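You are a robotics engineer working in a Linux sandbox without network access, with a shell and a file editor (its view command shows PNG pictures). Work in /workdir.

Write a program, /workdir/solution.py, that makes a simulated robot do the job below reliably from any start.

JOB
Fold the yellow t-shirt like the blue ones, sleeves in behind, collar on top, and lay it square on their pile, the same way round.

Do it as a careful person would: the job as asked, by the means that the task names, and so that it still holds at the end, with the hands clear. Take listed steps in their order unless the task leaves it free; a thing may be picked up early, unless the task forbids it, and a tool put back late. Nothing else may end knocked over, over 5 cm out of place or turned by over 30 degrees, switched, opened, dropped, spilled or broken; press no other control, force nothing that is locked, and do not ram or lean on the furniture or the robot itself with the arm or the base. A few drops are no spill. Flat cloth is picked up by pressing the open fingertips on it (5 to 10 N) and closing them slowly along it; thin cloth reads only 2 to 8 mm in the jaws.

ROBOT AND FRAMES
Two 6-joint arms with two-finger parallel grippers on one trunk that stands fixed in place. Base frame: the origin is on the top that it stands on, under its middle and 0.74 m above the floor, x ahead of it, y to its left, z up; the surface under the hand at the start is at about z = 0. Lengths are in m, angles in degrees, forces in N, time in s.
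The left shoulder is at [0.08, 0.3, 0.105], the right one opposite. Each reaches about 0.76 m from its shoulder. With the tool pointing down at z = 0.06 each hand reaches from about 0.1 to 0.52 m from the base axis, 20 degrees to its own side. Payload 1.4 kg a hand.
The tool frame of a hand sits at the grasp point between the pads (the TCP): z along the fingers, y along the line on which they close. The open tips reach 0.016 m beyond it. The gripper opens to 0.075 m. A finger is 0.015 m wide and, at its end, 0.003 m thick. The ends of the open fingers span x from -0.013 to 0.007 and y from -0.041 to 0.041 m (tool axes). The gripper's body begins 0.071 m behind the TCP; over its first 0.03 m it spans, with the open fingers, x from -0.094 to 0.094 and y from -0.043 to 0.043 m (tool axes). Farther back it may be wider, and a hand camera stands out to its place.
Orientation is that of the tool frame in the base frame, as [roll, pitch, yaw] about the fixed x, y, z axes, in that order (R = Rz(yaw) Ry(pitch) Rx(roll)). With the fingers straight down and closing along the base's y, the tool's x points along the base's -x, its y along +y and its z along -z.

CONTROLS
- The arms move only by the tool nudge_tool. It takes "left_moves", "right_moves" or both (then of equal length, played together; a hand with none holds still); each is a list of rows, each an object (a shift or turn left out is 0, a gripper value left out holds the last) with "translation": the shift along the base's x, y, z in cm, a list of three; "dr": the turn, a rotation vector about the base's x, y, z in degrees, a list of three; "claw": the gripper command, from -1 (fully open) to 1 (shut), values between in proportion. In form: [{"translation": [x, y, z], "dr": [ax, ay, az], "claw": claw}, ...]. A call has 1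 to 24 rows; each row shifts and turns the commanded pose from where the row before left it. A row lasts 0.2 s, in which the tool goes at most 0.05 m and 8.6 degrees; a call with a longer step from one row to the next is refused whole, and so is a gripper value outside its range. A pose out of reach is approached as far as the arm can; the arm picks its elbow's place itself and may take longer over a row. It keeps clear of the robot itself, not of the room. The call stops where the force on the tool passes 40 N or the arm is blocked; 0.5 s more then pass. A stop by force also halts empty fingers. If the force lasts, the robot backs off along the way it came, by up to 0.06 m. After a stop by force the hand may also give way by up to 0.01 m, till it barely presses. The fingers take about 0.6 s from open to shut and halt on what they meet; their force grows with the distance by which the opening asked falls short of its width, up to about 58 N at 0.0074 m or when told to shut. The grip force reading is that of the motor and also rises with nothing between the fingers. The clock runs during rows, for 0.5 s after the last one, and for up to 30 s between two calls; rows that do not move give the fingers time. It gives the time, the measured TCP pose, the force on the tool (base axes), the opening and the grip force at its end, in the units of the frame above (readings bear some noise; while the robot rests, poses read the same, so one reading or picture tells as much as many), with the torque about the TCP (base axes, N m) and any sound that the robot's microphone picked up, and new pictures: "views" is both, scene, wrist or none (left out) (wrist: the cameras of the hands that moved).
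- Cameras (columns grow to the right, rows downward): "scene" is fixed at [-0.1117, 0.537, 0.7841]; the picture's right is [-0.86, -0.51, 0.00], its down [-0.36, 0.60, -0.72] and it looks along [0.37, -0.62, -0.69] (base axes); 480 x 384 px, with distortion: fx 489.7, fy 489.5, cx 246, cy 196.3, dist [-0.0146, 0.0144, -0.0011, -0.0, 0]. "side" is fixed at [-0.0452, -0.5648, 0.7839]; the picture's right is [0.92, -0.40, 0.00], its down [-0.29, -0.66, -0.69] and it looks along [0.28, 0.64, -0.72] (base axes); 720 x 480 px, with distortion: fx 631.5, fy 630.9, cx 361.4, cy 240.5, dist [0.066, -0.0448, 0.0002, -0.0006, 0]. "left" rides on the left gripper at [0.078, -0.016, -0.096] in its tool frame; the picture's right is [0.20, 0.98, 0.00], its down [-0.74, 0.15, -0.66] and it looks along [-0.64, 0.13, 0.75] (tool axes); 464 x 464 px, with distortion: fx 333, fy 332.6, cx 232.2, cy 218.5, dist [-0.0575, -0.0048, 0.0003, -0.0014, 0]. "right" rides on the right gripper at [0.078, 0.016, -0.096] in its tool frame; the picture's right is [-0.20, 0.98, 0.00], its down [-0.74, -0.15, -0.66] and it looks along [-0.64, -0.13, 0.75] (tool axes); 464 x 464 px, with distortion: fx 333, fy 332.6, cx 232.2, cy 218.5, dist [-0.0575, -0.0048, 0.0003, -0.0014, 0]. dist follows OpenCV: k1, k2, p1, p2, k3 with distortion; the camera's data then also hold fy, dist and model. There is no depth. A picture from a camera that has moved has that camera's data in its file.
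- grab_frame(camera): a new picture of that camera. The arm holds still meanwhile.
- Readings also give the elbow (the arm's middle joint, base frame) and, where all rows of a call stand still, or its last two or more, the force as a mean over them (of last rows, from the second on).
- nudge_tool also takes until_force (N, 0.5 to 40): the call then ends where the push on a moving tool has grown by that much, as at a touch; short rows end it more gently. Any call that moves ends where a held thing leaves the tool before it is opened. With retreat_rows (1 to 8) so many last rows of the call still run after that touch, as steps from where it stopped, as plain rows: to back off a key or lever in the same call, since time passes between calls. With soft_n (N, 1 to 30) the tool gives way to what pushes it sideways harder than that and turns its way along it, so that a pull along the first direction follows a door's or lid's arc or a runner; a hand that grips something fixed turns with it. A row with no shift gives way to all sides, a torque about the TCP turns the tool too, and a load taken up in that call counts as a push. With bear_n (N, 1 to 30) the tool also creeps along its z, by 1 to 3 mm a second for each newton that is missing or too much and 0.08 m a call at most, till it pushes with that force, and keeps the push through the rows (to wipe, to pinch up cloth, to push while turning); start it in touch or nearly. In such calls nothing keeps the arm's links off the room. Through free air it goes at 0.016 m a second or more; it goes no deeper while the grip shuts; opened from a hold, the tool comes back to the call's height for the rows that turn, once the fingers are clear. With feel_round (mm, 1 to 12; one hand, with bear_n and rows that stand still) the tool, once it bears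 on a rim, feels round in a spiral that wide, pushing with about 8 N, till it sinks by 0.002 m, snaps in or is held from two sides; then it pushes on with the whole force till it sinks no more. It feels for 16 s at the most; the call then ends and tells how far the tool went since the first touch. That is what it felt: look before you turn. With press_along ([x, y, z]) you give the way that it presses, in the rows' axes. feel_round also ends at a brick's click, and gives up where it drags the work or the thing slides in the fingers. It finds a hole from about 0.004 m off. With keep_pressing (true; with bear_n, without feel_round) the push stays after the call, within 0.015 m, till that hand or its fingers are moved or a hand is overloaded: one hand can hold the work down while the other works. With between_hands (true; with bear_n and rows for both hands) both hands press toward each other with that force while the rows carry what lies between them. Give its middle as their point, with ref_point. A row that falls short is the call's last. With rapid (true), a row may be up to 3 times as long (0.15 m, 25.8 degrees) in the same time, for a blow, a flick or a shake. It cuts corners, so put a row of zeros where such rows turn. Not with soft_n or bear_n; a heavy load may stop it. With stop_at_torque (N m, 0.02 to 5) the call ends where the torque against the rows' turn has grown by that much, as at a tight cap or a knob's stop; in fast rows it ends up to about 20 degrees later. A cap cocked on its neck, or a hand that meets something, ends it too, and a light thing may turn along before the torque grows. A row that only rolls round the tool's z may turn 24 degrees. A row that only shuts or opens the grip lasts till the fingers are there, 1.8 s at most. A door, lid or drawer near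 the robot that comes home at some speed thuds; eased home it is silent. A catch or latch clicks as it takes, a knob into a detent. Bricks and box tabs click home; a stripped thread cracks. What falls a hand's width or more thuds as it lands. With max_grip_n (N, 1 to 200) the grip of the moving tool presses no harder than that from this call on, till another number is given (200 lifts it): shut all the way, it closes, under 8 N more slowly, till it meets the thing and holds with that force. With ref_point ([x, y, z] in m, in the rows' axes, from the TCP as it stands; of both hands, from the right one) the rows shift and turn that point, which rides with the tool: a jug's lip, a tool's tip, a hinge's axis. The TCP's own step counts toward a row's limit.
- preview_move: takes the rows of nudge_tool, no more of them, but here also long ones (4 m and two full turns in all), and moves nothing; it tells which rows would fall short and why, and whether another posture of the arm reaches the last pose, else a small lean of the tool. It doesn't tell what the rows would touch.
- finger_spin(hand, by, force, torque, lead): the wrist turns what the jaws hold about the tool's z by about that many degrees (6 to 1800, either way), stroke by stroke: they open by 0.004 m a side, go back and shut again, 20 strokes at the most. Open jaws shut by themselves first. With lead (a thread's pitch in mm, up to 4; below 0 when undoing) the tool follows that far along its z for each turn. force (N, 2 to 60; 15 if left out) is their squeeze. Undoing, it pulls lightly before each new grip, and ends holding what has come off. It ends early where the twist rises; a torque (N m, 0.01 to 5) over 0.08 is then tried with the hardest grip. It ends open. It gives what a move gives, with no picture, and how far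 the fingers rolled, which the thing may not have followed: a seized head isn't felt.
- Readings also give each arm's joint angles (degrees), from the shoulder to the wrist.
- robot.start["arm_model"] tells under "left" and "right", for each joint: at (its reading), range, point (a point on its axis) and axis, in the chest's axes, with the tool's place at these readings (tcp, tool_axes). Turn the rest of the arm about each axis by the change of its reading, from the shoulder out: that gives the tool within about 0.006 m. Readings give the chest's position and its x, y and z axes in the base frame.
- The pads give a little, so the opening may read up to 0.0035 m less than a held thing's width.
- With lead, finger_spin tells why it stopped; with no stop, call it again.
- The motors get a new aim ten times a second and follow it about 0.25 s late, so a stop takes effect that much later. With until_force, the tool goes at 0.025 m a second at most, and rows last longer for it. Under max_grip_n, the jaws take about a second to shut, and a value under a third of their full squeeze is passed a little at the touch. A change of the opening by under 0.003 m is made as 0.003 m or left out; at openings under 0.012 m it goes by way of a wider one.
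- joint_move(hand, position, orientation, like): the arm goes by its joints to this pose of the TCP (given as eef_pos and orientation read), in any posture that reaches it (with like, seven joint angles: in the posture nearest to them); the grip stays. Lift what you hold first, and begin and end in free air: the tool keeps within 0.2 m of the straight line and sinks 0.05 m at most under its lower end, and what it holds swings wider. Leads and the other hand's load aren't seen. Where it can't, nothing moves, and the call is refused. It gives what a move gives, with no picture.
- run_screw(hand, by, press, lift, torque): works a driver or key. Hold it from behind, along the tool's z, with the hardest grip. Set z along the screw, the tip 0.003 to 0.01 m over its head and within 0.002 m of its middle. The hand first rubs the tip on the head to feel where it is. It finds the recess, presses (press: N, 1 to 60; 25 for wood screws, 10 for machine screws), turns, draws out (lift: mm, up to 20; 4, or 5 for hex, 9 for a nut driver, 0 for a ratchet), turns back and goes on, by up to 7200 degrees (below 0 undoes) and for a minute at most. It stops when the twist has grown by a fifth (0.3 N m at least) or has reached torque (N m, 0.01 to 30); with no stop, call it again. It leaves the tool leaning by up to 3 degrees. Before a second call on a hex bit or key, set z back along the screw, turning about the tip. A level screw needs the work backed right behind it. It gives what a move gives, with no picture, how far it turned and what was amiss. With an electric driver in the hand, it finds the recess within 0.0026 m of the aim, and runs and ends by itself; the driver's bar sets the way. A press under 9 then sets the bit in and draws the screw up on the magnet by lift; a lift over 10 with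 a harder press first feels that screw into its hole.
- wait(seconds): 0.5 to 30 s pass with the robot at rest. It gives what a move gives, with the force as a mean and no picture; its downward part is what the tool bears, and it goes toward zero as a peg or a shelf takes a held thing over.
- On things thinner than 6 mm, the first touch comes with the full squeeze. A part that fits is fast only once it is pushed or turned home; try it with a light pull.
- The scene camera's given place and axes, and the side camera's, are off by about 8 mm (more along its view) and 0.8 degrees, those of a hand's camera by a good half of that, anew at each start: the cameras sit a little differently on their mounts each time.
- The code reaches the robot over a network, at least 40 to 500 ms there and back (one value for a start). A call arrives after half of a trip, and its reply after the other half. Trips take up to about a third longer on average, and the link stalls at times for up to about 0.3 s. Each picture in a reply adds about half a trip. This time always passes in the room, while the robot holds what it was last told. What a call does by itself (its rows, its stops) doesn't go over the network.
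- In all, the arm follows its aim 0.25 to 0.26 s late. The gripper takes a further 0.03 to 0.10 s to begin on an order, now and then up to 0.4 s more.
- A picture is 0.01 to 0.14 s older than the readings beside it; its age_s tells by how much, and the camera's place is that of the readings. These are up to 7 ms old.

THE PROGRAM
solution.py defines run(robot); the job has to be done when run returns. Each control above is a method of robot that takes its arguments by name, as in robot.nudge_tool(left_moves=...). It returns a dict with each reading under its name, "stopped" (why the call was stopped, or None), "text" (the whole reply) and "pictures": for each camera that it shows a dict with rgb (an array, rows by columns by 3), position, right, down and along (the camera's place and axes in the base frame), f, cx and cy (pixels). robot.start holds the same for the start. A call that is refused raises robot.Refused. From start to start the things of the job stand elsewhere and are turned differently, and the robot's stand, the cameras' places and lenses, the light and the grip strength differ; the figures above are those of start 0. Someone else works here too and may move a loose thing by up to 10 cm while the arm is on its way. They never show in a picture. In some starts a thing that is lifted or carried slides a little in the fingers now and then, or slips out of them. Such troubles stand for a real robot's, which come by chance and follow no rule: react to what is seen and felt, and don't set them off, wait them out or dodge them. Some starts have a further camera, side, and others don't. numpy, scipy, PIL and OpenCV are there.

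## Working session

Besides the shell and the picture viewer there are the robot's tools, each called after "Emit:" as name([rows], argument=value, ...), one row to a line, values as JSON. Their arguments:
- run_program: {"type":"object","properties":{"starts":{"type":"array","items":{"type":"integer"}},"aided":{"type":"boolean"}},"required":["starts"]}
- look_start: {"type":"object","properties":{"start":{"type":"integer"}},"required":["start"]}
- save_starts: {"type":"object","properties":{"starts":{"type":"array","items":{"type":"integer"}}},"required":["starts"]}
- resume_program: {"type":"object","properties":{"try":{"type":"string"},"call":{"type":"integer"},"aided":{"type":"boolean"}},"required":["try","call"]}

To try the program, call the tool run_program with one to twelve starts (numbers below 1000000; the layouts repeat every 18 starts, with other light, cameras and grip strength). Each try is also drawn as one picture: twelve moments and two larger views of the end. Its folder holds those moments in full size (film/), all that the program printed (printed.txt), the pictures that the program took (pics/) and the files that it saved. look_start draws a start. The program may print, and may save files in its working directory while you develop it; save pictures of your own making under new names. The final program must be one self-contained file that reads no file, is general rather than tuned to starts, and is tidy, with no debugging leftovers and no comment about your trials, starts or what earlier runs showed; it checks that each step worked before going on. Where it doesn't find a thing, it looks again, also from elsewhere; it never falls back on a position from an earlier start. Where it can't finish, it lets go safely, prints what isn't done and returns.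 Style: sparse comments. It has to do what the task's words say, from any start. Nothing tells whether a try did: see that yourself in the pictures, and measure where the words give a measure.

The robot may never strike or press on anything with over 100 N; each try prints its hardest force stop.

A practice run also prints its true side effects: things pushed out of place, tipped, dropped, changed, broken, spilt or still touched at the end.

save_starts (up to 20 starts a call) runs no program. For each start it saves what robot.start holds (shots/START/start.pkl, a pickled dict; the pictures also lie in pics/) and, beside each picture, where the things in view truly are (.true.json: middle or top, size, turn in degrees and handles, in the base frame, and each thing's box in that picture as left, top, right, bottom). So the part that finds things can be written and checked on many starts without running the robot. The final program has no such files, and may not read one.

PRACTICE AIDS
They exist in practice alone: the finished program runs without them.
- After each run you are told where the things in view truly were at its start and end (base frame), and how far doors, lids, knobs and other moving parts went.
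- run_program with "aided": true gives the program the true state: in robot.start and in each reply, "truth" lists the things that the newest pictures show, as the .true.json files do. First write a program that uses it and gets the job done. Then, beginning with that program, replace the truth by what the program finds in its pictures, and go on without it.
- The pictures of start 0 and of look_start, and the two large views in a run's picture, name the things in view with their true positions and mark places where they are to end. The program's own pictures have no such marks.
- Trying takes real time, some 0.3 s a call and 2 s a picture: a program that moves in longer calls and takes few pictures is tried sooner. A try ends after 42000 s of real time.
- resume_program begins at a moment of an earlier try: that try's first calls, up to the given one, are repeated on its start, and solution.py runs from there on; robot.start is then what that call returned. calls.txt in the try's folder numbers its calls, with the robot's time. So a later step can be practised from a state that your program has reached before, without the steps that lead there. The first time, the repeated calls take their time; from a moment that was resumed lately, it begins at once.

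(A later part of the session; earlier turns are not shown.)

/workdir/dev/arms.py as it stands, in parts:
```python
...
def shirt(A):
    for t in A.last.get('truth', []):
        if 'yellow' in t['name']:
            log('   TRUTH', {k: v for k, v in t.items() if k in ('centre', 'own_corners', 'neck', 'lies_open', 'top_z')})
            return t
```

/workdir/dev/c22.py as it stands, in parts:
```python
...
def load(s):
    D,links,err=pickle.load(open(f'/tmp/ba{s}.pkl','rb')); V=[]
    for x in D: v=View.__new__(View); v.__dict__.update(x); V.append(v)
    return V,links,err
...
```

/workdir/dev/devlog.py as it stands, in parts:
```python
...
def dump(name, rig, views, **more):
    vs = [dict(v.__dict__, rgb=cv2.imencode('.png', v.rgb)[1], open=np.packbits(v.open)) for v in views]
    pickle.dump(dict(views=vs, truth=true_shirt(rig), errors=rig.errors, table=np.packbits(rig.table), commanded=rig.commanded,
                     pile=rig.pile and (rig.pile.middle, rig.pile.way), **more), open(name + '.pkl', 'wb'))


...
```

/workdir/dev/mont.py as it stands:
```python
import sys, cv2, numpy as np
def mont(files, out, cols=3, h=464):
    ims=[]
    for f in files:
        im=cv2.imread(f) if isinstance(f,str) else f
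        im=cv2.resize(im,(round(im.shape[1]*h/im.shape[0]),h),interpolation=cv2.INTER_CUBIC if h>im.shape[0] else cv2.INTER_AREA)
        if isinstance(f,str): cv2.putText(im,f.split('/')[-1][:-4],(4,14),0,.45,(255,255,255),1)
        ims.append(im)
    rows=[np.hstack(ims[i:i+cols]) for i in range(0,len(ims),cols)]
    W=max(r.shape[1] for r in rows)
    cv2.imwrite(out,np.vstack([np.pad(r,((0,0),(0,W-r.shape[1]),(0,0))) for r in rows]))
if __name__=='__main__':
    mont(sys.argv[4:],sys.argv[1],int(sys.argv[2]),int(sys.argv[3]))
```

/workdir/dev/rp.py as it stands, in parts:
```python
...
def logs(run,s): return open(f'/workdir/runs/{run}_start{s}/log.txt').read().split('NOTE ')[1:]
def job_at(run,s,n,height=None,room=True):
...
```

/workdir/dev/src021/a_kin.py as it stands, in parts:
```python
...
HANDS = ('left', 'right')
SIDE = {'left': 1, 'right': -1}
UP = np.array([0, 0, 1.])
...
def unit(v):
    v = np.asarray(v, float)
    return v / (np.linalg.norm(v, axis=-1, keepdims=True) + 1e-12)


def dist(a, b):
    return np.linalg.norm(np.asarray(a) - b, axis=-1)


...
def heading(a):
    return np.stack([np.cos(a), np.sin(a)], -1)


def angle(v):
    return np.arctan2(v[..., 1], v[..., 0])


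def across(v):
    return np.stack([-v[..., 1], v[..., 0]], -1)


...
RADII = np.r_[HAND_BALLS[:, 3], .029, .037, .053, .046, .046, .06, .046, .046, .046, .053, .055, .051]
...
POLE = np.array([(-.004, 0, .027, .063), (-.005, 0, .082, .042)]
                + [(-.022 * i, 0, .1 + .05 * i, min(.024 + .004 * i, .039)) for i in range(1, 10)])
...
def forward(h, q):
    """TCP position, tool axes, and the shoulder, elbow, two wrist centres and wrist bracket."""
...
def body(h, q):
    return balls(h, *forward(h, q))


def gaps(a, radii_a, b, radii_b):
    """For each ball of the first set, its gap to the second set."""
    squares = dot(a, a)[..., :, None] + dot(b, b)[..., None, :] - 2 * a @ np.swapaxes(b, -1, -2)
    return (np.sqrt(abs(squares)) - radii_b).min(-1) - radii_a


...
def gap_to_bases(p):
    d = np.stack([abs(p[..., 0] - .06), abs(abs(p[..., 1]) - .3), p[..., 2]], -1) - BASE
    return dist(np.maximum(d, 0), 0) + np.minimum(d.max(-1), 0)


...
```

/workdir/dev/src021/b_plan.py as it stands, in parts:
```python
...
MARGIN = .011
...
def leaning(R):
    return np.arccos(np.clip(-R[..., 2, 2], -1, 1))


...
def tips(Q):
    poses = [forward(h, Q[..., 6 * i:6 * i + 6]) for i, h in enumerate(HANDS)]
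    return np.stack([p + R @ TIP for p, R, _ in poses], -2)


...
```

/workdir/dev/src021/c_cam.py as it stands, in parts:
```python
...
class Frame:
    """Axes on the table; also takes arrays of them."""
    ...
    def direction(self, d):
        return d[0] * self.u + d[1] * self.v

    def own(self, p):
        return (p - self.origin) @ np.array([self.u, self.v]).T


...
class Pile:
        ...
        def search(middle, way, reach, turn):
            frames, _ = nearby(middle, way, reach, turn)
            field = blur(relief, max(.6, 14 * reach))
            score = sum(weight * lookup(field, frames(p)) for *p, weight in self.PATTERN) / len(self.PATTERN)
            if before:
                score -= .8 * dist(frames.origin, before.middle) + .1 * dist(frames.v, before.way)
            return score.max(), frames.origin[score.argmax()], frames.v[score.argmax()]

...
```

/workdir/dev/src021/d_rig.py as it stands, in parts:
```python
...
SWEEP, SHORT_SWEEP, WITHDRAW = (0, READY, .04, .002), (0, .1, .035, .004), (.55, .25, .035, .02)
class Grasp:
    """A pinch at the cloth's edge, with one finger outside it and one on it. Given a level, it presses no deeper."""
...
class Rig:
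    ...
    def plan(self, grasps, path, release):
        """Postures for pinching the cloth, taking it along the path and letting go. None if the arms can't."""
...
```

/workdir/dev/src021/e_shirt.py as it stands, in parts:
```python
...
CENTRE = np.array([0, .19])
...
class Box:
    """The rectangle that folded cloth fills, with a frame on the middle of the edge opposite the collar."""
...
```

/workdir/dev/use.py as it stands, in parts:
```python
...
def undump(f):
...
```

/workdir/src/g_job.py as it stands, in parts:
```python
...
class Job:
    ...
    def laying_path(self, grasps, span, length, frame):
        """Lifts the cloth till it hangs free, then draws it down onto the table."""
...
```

```bash
cd /workdir && cat > dev/c72.py <<'EOF'
"""replans the side lays of a run and stores their postures"""
exec(open('/workdir/dev/rp.py').read())
run=sys.argv[1]; num=r'\[\s*(\S+)\s+(\S+?)\s*\]'
for s in sys.argv[2:]:
    L=logs(run,s); out={}
    for n in range(len(L)-1):
        ls=[l for l in L[n].split('\n') if l.startswith(('SIDE LAY','PAIR','TIPS'))]
        if not ls or not ls[-1].startswith('SIDE') or 'MISSED' in L[n] or 'LOST' in L[n]: continue
        rig,V,d=undump(f'/workdir/runs/{run}_start{s}/step{n}.pkl'); rig.commanded=d['commanded']; rig.margin=MARGIN; e=pickle.load(open(f'/workdir/runs/{run}_start{s}/step{n+1}.pkl','rb'))
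        if len(e['anchors'])<2: continue
        m=re.search(r'site '+num+r' (\S+) slant (\S+) lead (\S+)',ls[-1]); o=np.array([float(m[1]),float(m[2])]); v=heading(np.radians(float(m[3]))); slant=heading(np.radians(float(m[4])))
        (hem,H),(cuff,C_)=e['anchors']; sg=np.sign(hem[0]); u=-across(v); u=u*np.sign((H-o)@u)*sg; shirt=Frame(o-CENTRE[1]*v,u,v)
        grasps={h:Grasp(*e['grasps'][h]) for h in HANDS}; rel=np.array(e['released']); line=unit(rel[0]-rel[1])
        frame=Frame((H+C_)/2,line,shirt.direction(slant*(-sg,1))); span=dist(hem,cuff)+.025
        job=Job.__new__(Job); job.rig=rig; job.lead=float(m[5]); Q=rig.plan(grasps,job.laying_path(grasps,span,.41,frame),SWEEP)
        out[n+1]=dict(Q=Q,shirt=shirt.__dict__,frame=frame.__dict__,hem=hem,cuff=cuff,span=span,lead=job.lead,slant=float(m[4]),before=d['truth'],after=e['truth'],grasps=e['grasps'],hemhand=int(dist(rel,H).argmin()),pile=d['pile'],table=d['table'],line=ls[-1])
    pickle.dump(out,open(f'/tmp/lays_{run}_{s}.pkl','wb'))
EOF
export OMP_NUM_THREADS=1 OPENBLAS_NUM_THREADS=1; time (python3 dev/c72.py 021 253 257 262 252 260 265 & python3 dev/c72.py 021 274 277 287 272 282 284; wait)
cat > dev/c73.py <<'EOF'
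exec(open('/workdir/dev/use.py').read())
rows=[]
for f in sorted(glob.glob('/tmp/lays_021_*.pkl')):
    for n,x in pickle.load(open(f,'rb')).items():
        Q=x['Q']
        if Q is None or not x['after'] or not x['before']: continue
        T=tips(Q); line=unit(T[:,0,:2]-T[:,1,:2]); top=T[:,:,2].mean(1).argmax(); tw=[]; ln=[]; gp=[]
        sheet=np.array([T[:,0]*u+T[:,1]*(1-u)-d*UP for u in np.linspace(-.1,1.1,7) for d in np.linspace(.05,.4,8)]).transpose(1,0,2); sheet[...,2]=sheet[...,2].clip(0)
        for i,h in enumerate(HANDS):
            p,R,j=forward(h,Q[:,6*i:6*i+6]); y=R[:,:,1]; a=np.degrees(np.unwrap(2*(angle(y[:,:2])-angle(line)))/2); a-=a[3]; tw.append(a[-4]); ln.append(np.degrees(leaning(R[top])))
            gp.append(gaps(body(h,Q[:,6*i:6*i+6])[:,8:],RADII[8:],sheet,np.zeros(56)).min(-1)[8:-6].min())
        pole=(gaps(sheet,0,POLE[:,:3],POLE[:,3]).min(-1)[8:-4].min()); base=gap_to_bases(sheet).min(-1)[8:-4].min()
        k=x['hemhand']; B=x['before']; oc=np.array(B['own_corners'])[:,:2]; G=[x['grasps'][h] for h in HANDS]
        dh=dist(oc[:2],G[k][0]).min(); dc=dist(oc[2:],G[1-k][0]).min()
        swing_=np.degrees(np.unwrap(angle(line))); fr=x['frame']; st=fr['origin']+.43*fr['v']
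        rows.append((x['after']['lies_open'],'%s.%-2d %.2f>%.2f'%(f[-7:-4],n,B['lies_open'],x['after']['lies_open']),'off %3.0f %3.0f'%(1000*dh,1000*dc),'twist %4.0f %4.0f'%(tw[k],tw[1-k]),'lean %2.0f %2.0f'%(ln[k],ln[1-k]),'gap %3.0f pole %3.0f base %3.0f'%(1000*min(gp),1000*pole,1000*base),'swing %4.0f'%(swing_[-4]-swing_[3]),'sp %3.0f'%(1000*x['span']),'%.1f %.0f'%(x['lead'],x['slant']),'dir %4.0f'%np.degrees(angle(fr['v']))))
for r in sorted(rows): print(*r[1:])
EOF
python3 dev/c73.py
```

```text
265.7  0.67>0.61 off  66  77 twist  -28   -3 lean 67 70 gap  55 pole -20 base  27 swing   -6 sp 326 0.7 17 dir  122
252.3  0.53>0.64 off  15  89 twist  -18   66 lean 92 62 gap  44 pole 113 base  52 swing  -52 sp 269 0.7 17 dir   17
274.3  0.59>0.66 off  13  86 twist  166   75 lean 89 81 gap  67 pole 128 base  74 swing  -92 sp 269 0.7 17 dir  -13
282.8  0.79>0.66 off  93  19 twist   46  -60 lean 89 69 gap  51 pole  22 base  55 swing   -1 sp 323 0.0 17 dir   47
257.18 0.69>0.67 off  38   5 twist   -2   15 lean 72 81 gap  65 pole 121 base  85 swing  -17 sp 300 0.7 17 dir  -13
257.5  0.74>0.67 off  34  23 twist   31  -10 lean 84 80 gap  65 pole 113 base  82 swing   -2 sp 309 0.7 17 dir  -13
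265.6  0.61>0.67 off   5  40 twist   -8   65 lean 66 60 gap  46 pole -21 base  32 swing   -3 sp 298 0.0 17 dir  122
262.21 0.75>0.69 off  26  17 twist  -76   52 lean 69 68 gap  67 pole -28 base  16 swing   97 sp 296 0.7 14 dir -134
257.20 0.76>0.71 off  46  25 twist    3    7 lean 81 83 gap  68 pole 120 base  87 swing    4 sp 305 0.7 14 dir  -16
272.5  0.72>0.71 off 235 317 twist    6   10 lean 87 79 gap  62 pole 121 base  64 swing    7 sp 298 0.7 17 dir  -13
265.8  0.61>0.72 off  61   5 twist   46  -77 lean 59 65 gap  47 pole  -9 base  43 swing   16 sp 279 0.0 14 dir  120
272.4  0.52>0.72 off 100 263 twist    3    5 lean 92 84 gap  57 pole 112 base  65 swing   49 sp 294 0.0 17 dir  -13
253.19 0.66>0.74 off   3  20 twist   10   -9 lean 91 90 gap  59 pole 138 base 113 swing   63 sp 288 0.7 17 dir  -13
257.4  0.64>0.74 off  19   9 twist   11   15 lean 75 78 gap  66 pole 112 base  78 swing  -32 sp 295 0.0 17 dir  -13
257.6  0.67>0.74 off  28  15 twist    3  -10 lean 70 77 gap  65 pole 119 base  84 swing   -2 sp 296 0.0 14 dir  -16
262.13 0.61>0.74 off  22  34 twist   14    0 lean 67 77 gap  65 pole 149 base 117 swing   20 sp 281 0.7 17 dir   13
265.11 0.95>0.74 off   1  14 twist  -39   11 lean 148 59 gap   2 pole -46 base  21 swing  -45 sp 300 0.7 17 dir -137
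262.15 0.88>0.75 off  18   8 twist   -2   -4 lean 82 85 gap  68 pole 134 base 111 swing    2 sp 298 0.7 14 dir   16
274.5  0.74>0.75 off   8  27 twist   80  -68 lean 78 66 gap   7 pole  22 base -17 swing    9 sp 295 0.7 14 dir -136
257.19 0.67>0.76 off  40  27 twist   -6  -18 lean 84 79 gap  64 pole 105 base  78 swing   -4 sp 296 0.0 17 dir  -13
253.4  0.80>0.77 off   6   9 twist    1  -16 lean 92 71 gap  77 pole 119 base  31 swing  -38 sp 296 0.7 17 dir   17
265.17 0.87>0.77 off   8  16 twist   15   -9 lean 61 65 gap  82 pole   4 base  22 swing  -25 sp 298 0.7 17 dir  122
252.10 0.62>0.78 off  35  10 twist   82 -189 lean 69 69 gap  78 pole 131 base  69 swing  132 sp 295 0.7 14 dir   14
252.12 0.87>0.79 off   1  34 twist   -1    6 lean 69 150 gap  16 pole  -7 base   7 swing   47 sp 263 0.7 17 dir  163
257.21 0.71>0.79 off  55  75 twist   72   34 lean 81 78 gap  69 pole 123 base  90 swing   23 sp 309 0.0 20 dir  -11
260.13 0.52>0.79 off   8  49 twist   -9  105 lean 80 86 gap  67 pole 121 base 101 swing  -62 sp 288 0.0 14 dir   16
282.7  0.78>0.79 off  16   8 twist    6  -62 lean 100 68 gap  35 pole  33 base  70 swing  -28 sp 291 0.7 17 dir   47
252.18 0.88>0.80 off  28  34 twist   -5    3 lean 86 69 gap  67 pole  27 base  41 swing    0 sp 275 0.7 17 dir  -47
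274.7  0.82>0.80 off   7  11 twist    4    7 lean 88 71 gap  64 pole  43 base  66 swing   -8 sp 301 0.7 17 dir  -47
262.3  0.54>0.81 off   1   8 twist   -8  -14 lean 85 87 gap  63 pole 131 base 108 swing  -60 sp 295 0.7 17 dir   13
277.13 0.54>0.81 off  16   1 twist   -1   -1 lean 86 85 gap  63 pole 150 base  98 swing  -35 sp 300 0.7 17 dir   13
284.20 0.86>0.81 off  13  12 twist   -4   -5 lean 94 68 gap  53 pole  33 base  69 swing   -5 sp 304 0.7 20 dir  -64
284.7  0.84>0.81 off   6   9 twist  -63   95 lean 98 65 gap  47 pole  49 base  94 swing  -32 sp 286 0.7 17 dir  -62
284.8  0.81>0.81 off  13  40 twist  -69  -59 lean 98 63 gap  49 pole  46 base  97 swing  -23 sp 269 0.0 14 dir  -60
284.9  0.81>0.81 off  18   7 twist   18   -9 lean 143 66 gap   1 pole   4 base  24 swing   12 sp 298 0.7 20 dir  154
274.12 0.54>0.82 off   8  15 twist  -64   24 lean 88 70 gap  58 pole  54 base  71 swing   19 sp 294 0.7 14 dir  -44
274.6  0.75>0.82 off  17  26 twist   18   14 lean 97 63 gap  48 pole  67 base  83 swing  -66 sp 280 0.0 20 dir  -49
287.19 0.86>0.82 off  30  16 twist  -67   88 lean 83 102 gap  36 pole 139 base 147 swing  -39 sp 302 0.0 17 dir   28
262.17 0.92>0.83 off  39  13 twist    7    5 lean 60 140 gap  -7 pole -23 base  -9 swing    3 sp 299 0.7 17 dir -133
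284.11 0.84>0.83 off  29   7 twist  -12   -6 lean 92 70 gap  62 pole  40 base  85 swing    5 sp 297 0.7 17 dir  -62
260.6  0.91>0.84 off   4  16 twist   -3  -11 lean 81 81 gap  66 pole 115 base  82 swing    4 sp 304 0.7 17 dir   13
284.10 0.81>0.84 off  42  10 twist  -26   26 lean 93 69 gap  52 pole  48 base  91 swing    4 sp 281 0.0 17 dir  -62
284.6  0.73>0.84 off  19  28 twist   -9   35 lean 95 65 gap  52 pole  46 base  90 swing   12 sp 291 0.0 17 dir  -62
287.7  0.95>0.84 off  18  20 twist   11   25 lean 69 66 gap  17 pole  49 base  -9 swing  -30 sp 285 0.7 17 dir -133
253.5  0.77>0.85 off  23  31 twist   72  -63 lean 90 77 gap  56 pole 149 base 130 swing    0 sp 295 0.0 17 dir  -13
262.18 0.83>0.85 off  47  12 twist   -3   -5 lean 72 79 gap  61 pole 145 base 119 swing    2 sp 307 0.0 17 dir   13
282.12 0.64>0.85 off   7   6 twist  -49   65 lean 67 73 gap  31 pole  15 base   4 swing  -41 sp 298 0.7 14 dir -150
262.4  0.81>0.86 off  13  36 twist  -16   16 lean 87 85 gap  60 pole 146 base 132 swing   -1 sp 310 0.0 17 dir   13
284.19 0.64>0.86 off  10  11 twist  -57   90 lean 94 66 gap  50 pole  36 base  88 swing  -68 sp 301 0.0 14 dir  -60
287.18 0.56>0.86 off  15   7 twist   -4   16 lean 83 98 gap  58 pole 132 base 137 swing  -55 sp 297 0.7 17 dir   28
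253.6  0.85>0.87 off  11  24 twist    3   10 lean 75 68 gap  20 pole  40 base -16 swing  -13 sp 261 0.7 14 dir  136
262.5  0.86>0.87 off  16  34 twist   -1   12 lean 86 85 gap  63 pole 139 base 113 swing   -2 sp 299 0.7 14 dir   16
265.14 0.75>0.87 off   5  18 twist   60  -71 lean 61 72 gap  25 pole  11 base  29 swing  -12 sp 294 0.0 14 dir  120
265.16 0.65>0.87 off   5   8 twist  -86   65 lean 106 68 gap  34 pole  45 base  34 swing  -16 sp 300 0.0 17 dir  -77
282.3  0.60>0.87 off   5   8 twist   -3    0 lean 76 91 gap  64 pole  88 base 113 swing  -35 sp 297 0.7 17 dir   28
284.21 0.81>0.87 off  10  10 twist    1  -19 lean 96 66 gap  50 pole  33 base  76 swing    3 sp 309 0.0 17 dir  -62
252.17 0.90>0.88 off   8   8 twist  -60   88 lean 89 69 gap  54 pole  15 base  35 swing  -29 sp 287 0.0 20 dir  -49
260.14 0.79>0.88 off  22  12 twist  -81   65 lean 90 89 gap  41 pole 132 base 104 swing  -31 sp 294 0.7 20 dir   11
262.14 0.74>0.88 off   6  19 twist  -65   69 lean 89 91 gap  32 pole 150 base 114 swing  -44 sp 277 0.0 17 dir   13
274.8  0.80>0.88 off  10   7 twist  -13  -13 lean 89 71 gap  59 pole  49 base  78 swing   -4 sp 298 0.0 17 dir  -47
287.20 0.82>0.88 off  10  40 twist  -19   -7 lean 75 71 gap  -3 pole  67 base -13 swing   -2 sp 279 0.7 14 dir -136
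260.7  0.84>0.89 off   8  17 twist   -5   14 lean 87 85 gap  62 pole 112 base  83 swing    3 sp 306 0.0 14 dir   16
282.4  0.87>0.89 off   5  39 twist    1   19 lean 77 91 gap  57 pole 117 base 158 swing    3 sp 298 0.0 17 dir   28
252.16 0.61>0.90 off  12  23 twist  -51  110 lean 87 72 gap  62 pole  17 base  36 swing  -52 sp 300 0.7 14 dir  -44
260.8  0.89>0.90 off  25  14 twist    6  -12 lean 65 81 gap   4 pole  35 base -20 swing   -4 sp 270 0.7 20 dir -130
274.13 0.82>0.90 off   4  17 twist   13  -20 lean 92 66 gap  59 pole  45 base  73 swing    3 sp 311 0.0 20 dir  -49
277.14 0.81>0.90 off  13  14 twist  -71   57 lean 91 86 gap  48 pole 143 base  87 swing  -27 sp 290 0.0 17 dir   13
260.5  0.61>0.91 off  19  12 twist  -27   -1 lean 83 80 gap  76 pole 109 base  54 swing   80 sp 293 0.0 17 dir   13
262.6  0.87>0.91 off  16   7 twist   14  -35 lean 69 63 gap   8 pole  51 base -21 swing   18 sp 283 0.0 20 dir -115
287.4  0.56>0.91 off 271 123 twist   -2    4 lean 97 71 gap  57 pole  78 base  97 swing  -20 sp 280 0.0 17 dir   47
260.15 0.88>0.92 off   2  19 twist  -60   52 lean 91 90 gap  52 pole 124 base 103 swing  -22 sp 292 0.0 17 dir   13
262.16 0.75>0.92 off  13   6 twist  -21  -15 lean 90 82 gap  57 pole 135 base 109 swing   -1 sp 307 0.0 20 dir   11
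272.21 0.61>0.92 off   5  14 twist    4   32 lean 91 71 gap  64 pole  39 base  38 swing   17 sp 285 0.7 17 dir  -47
282.5  0.89>0.92 off   3   3 twist    0   -4 lean 75 91 gap  57 pole 106 base 126 swing    1 sp 306 0.7 14 dir   31
257.8  0.85>0.93 off   4  20 twist    4  -19 lean 90 80 gap  60 pole 135 base  95 swing    8 sp 247 0.0 17 dir  -13
277.3  0.58>0.93 off   4  13 twist   -6   11 lean 88 85 gap  60 pole 145 base  91 swing  -57 sp 294 0.0 17 dir   13
287.8  0.84>0.93 off  18  15 twist   16   13 lean 70 65 gap  17 pole  51 base  -9 swing   -1 sp 297 0.0 14 dir -136
272.9  0.75>0.94 off   3  18 twist   65  -63 lean 83 86 gap -44 pole  97 base -38 swing  -31 sp 290 0.0 14 dir -136
253.7  0.87>0.95 off  20  11 twist   12   -2 lean 82 85 gap  67 pole 160 base 122 swing    1 sp 296 0.0 20 dir  -11
260.9  0.90>0.95 off   4   8 twist   -0   -0 lean 81 85 gap  66 pole 134 base  98 swing   -4 sp 309 0.0 17 dir   13
265.10 0.84>0.95 off   6  38 twist   30  -20 lean 68 65 gap  87 pole   5 base  63 swing  -48 sp 273 0.0 17 dir  122
282.13 0.85>0.95 off   1  15 twist    6  -28 lean 94 72 gap  58 pole  38 base  82 swing  -16 sp 300 0.0 20 dir   49
253.20 0.74>0.96 off   9   4 twist   51  -71 lean 89 90 gap  37 pole 142 base 113 swing   39 sp 293 0.0 17 dir  -13
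287.21 0.88>0.96 off   4   4 twist    0   -5 lean 81 91 gap  61 pole 145 base 147 swing   13 sp 303 0.0 20 dir   26
272.22 0.92>0.97 off   1  47 twist  -67    3 lean 90 83 gap  61 pole 115 base  68 swing   31 sp 271 0.0 17 dir   13
real	3m9.293s
user	5m28.474s
sys	0m1.594s
```

```bash
cd /workdir && C=8 python3 dev/c56.py 021 400 253 257 260 274 277 287 272 282; cat > /tmp/p.py <<'EOF'
exec(open('/workdir/dev/rp.py').read())
m=lambda x:' '.join('%4.0f'%(1000*y) for y in np.ravel(x))
for s in (253,257,260,274,277,287,272,282):
    L=logs('021',s)
    for n in range(len(L)-1):
        if '\nHALF\n' not in L[n]: continue
        a=job_at('021',s,n,.008,False); b=job_at('021',s,n+1,.014,False); G=b.d['grasps']; A=Box(a.shape,-G['left'][1]); P=Box(b.shape,G['left'][1]); F=A.frame
        t0,t1=a.d['truth'],b.d['truth']; o=lambda t:F.own(np.array(t['own_corners'][:2]+[t['neck']])[:,:2])[:,1]
        first=[l.split()[2] for k in range(n) for l in L[k].split('\n') if l.startswith('FOLD SIDE')][-2]
        print(s,n,'len',m(A.size[1]),'grasp v',m([F.own(G[h][0])[1] for h in HANDS]),'hem,hem,neck before',m(o(t0)),'after',m(o(t1)),'released',m(F.own(np.array(b.d['released']))[:,1]),'packet',m([F.own(P.frame((0,P.size[1])))[1],F.own(P.frame.origin)[1]]),'first',first)
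EOF
python3 /tmp/p.py
```

```text
253 10 len  373 grasp v  360  357 hem,hem,neck before    0   -2  372 after    6   12  -22 released    6   11 packet  -16  164 first -1
253 23 len  377 grasp v  365  365 hem,hem,neck before    6    8  376 after    6   10  -46 released    6    5 packet  -38  154 first -1
257 11 len  373 grasp v  369  358 hem,hem,neck before    8    6  377 after   27   21  -27 released   -4    7 packet  -27  168 first -1
260 18 len  374 grasp v  372  362 hem,hem,neck before   17    6  379 after   19    4    7 released   -6    6 packet  -37  136 first 1
274 16 len  371 grasp v  368  356 hem,hem,neck before    1   26  373 after    8   28  -42 released   -3   14 packet  -41  155 first 1
277 6 len  375 grasp v  356  367 hem,hem,neck before   18    8  382 after   17   20  -13 released   10   -1 packet  -22  162 first 1
277 17 len  375 grasp v  366  358 hem,hem,neck before   19   20  384 after    9    9   -2 released    3   12 packet  -11  161 first 1
287 11 len  373 grasp v  363  367 hem,hem,neck before    8    3  367 after   16   15  -81 released    4    0 packet  -79  134 first -1
272 12 len  376 grasp v  364  366 hem,hem,neck before   14   10  378 after   14   18  -44 released    4    3 packet  -45  151 first -1
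272 25 len  375 grasp v  363  367 hem,hem,neck before   18    5  376 after   17   11  -34 released    3    1 packet  -32  156 first 1
282 15 len  376 grasp v  363  380 hem,hem,neck before   25    7  377 after   22   15  -35 released    9   -9 packet  -34  159 first -1
```

View /workdir/v/a.png

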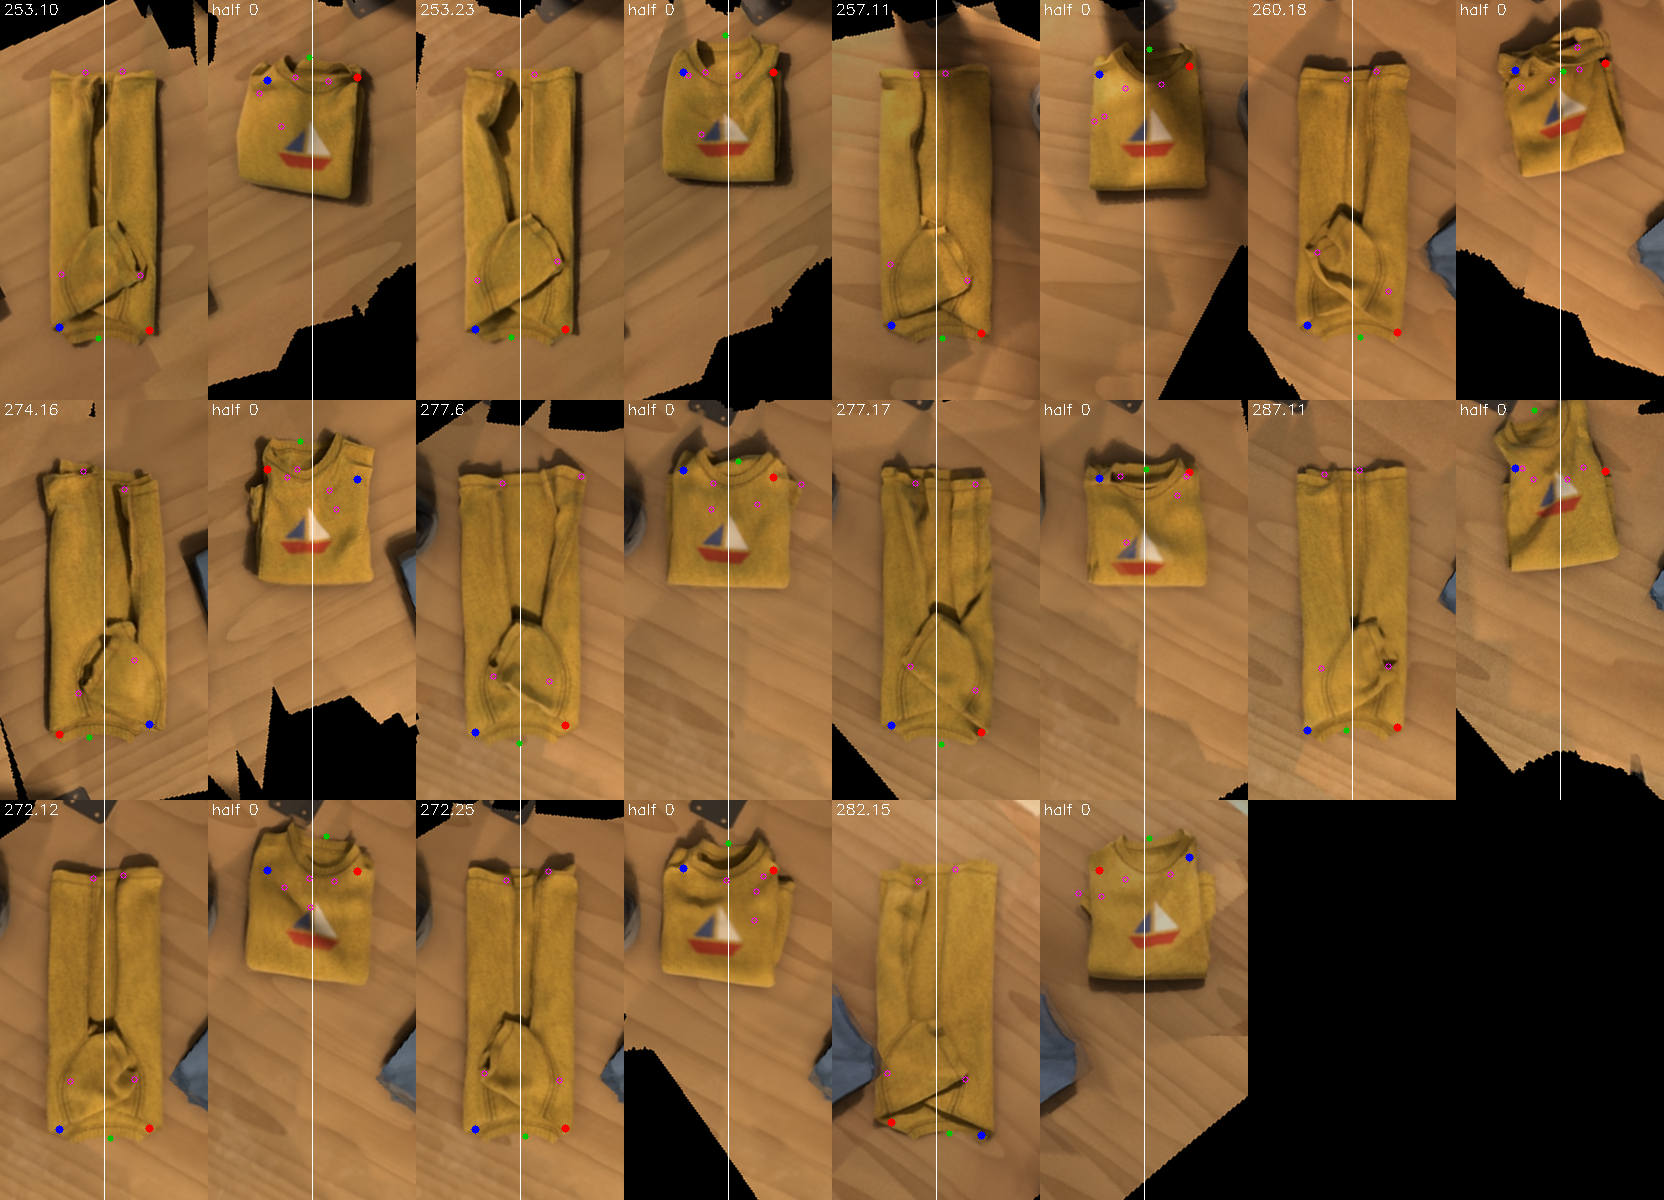

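```bash
cd /workdir; ls; wc -l src/*.py dev/x7.py dev/devlog.py
```

```text
__pycache__
dev
mk.sh
mk2.sh
pics
runs
shots
solution.py
src
start0
v
  163 src/a_kin.py
  287 src/b_plan.py
  337 src/c_cam.py
  264 src/d_rig.py
  210 src/e_shirt.py
  123 src/f_room.py
  439 src/g_job.py
   69 dev/x7.py
   43 dev/devlog.py
 1935 total
```

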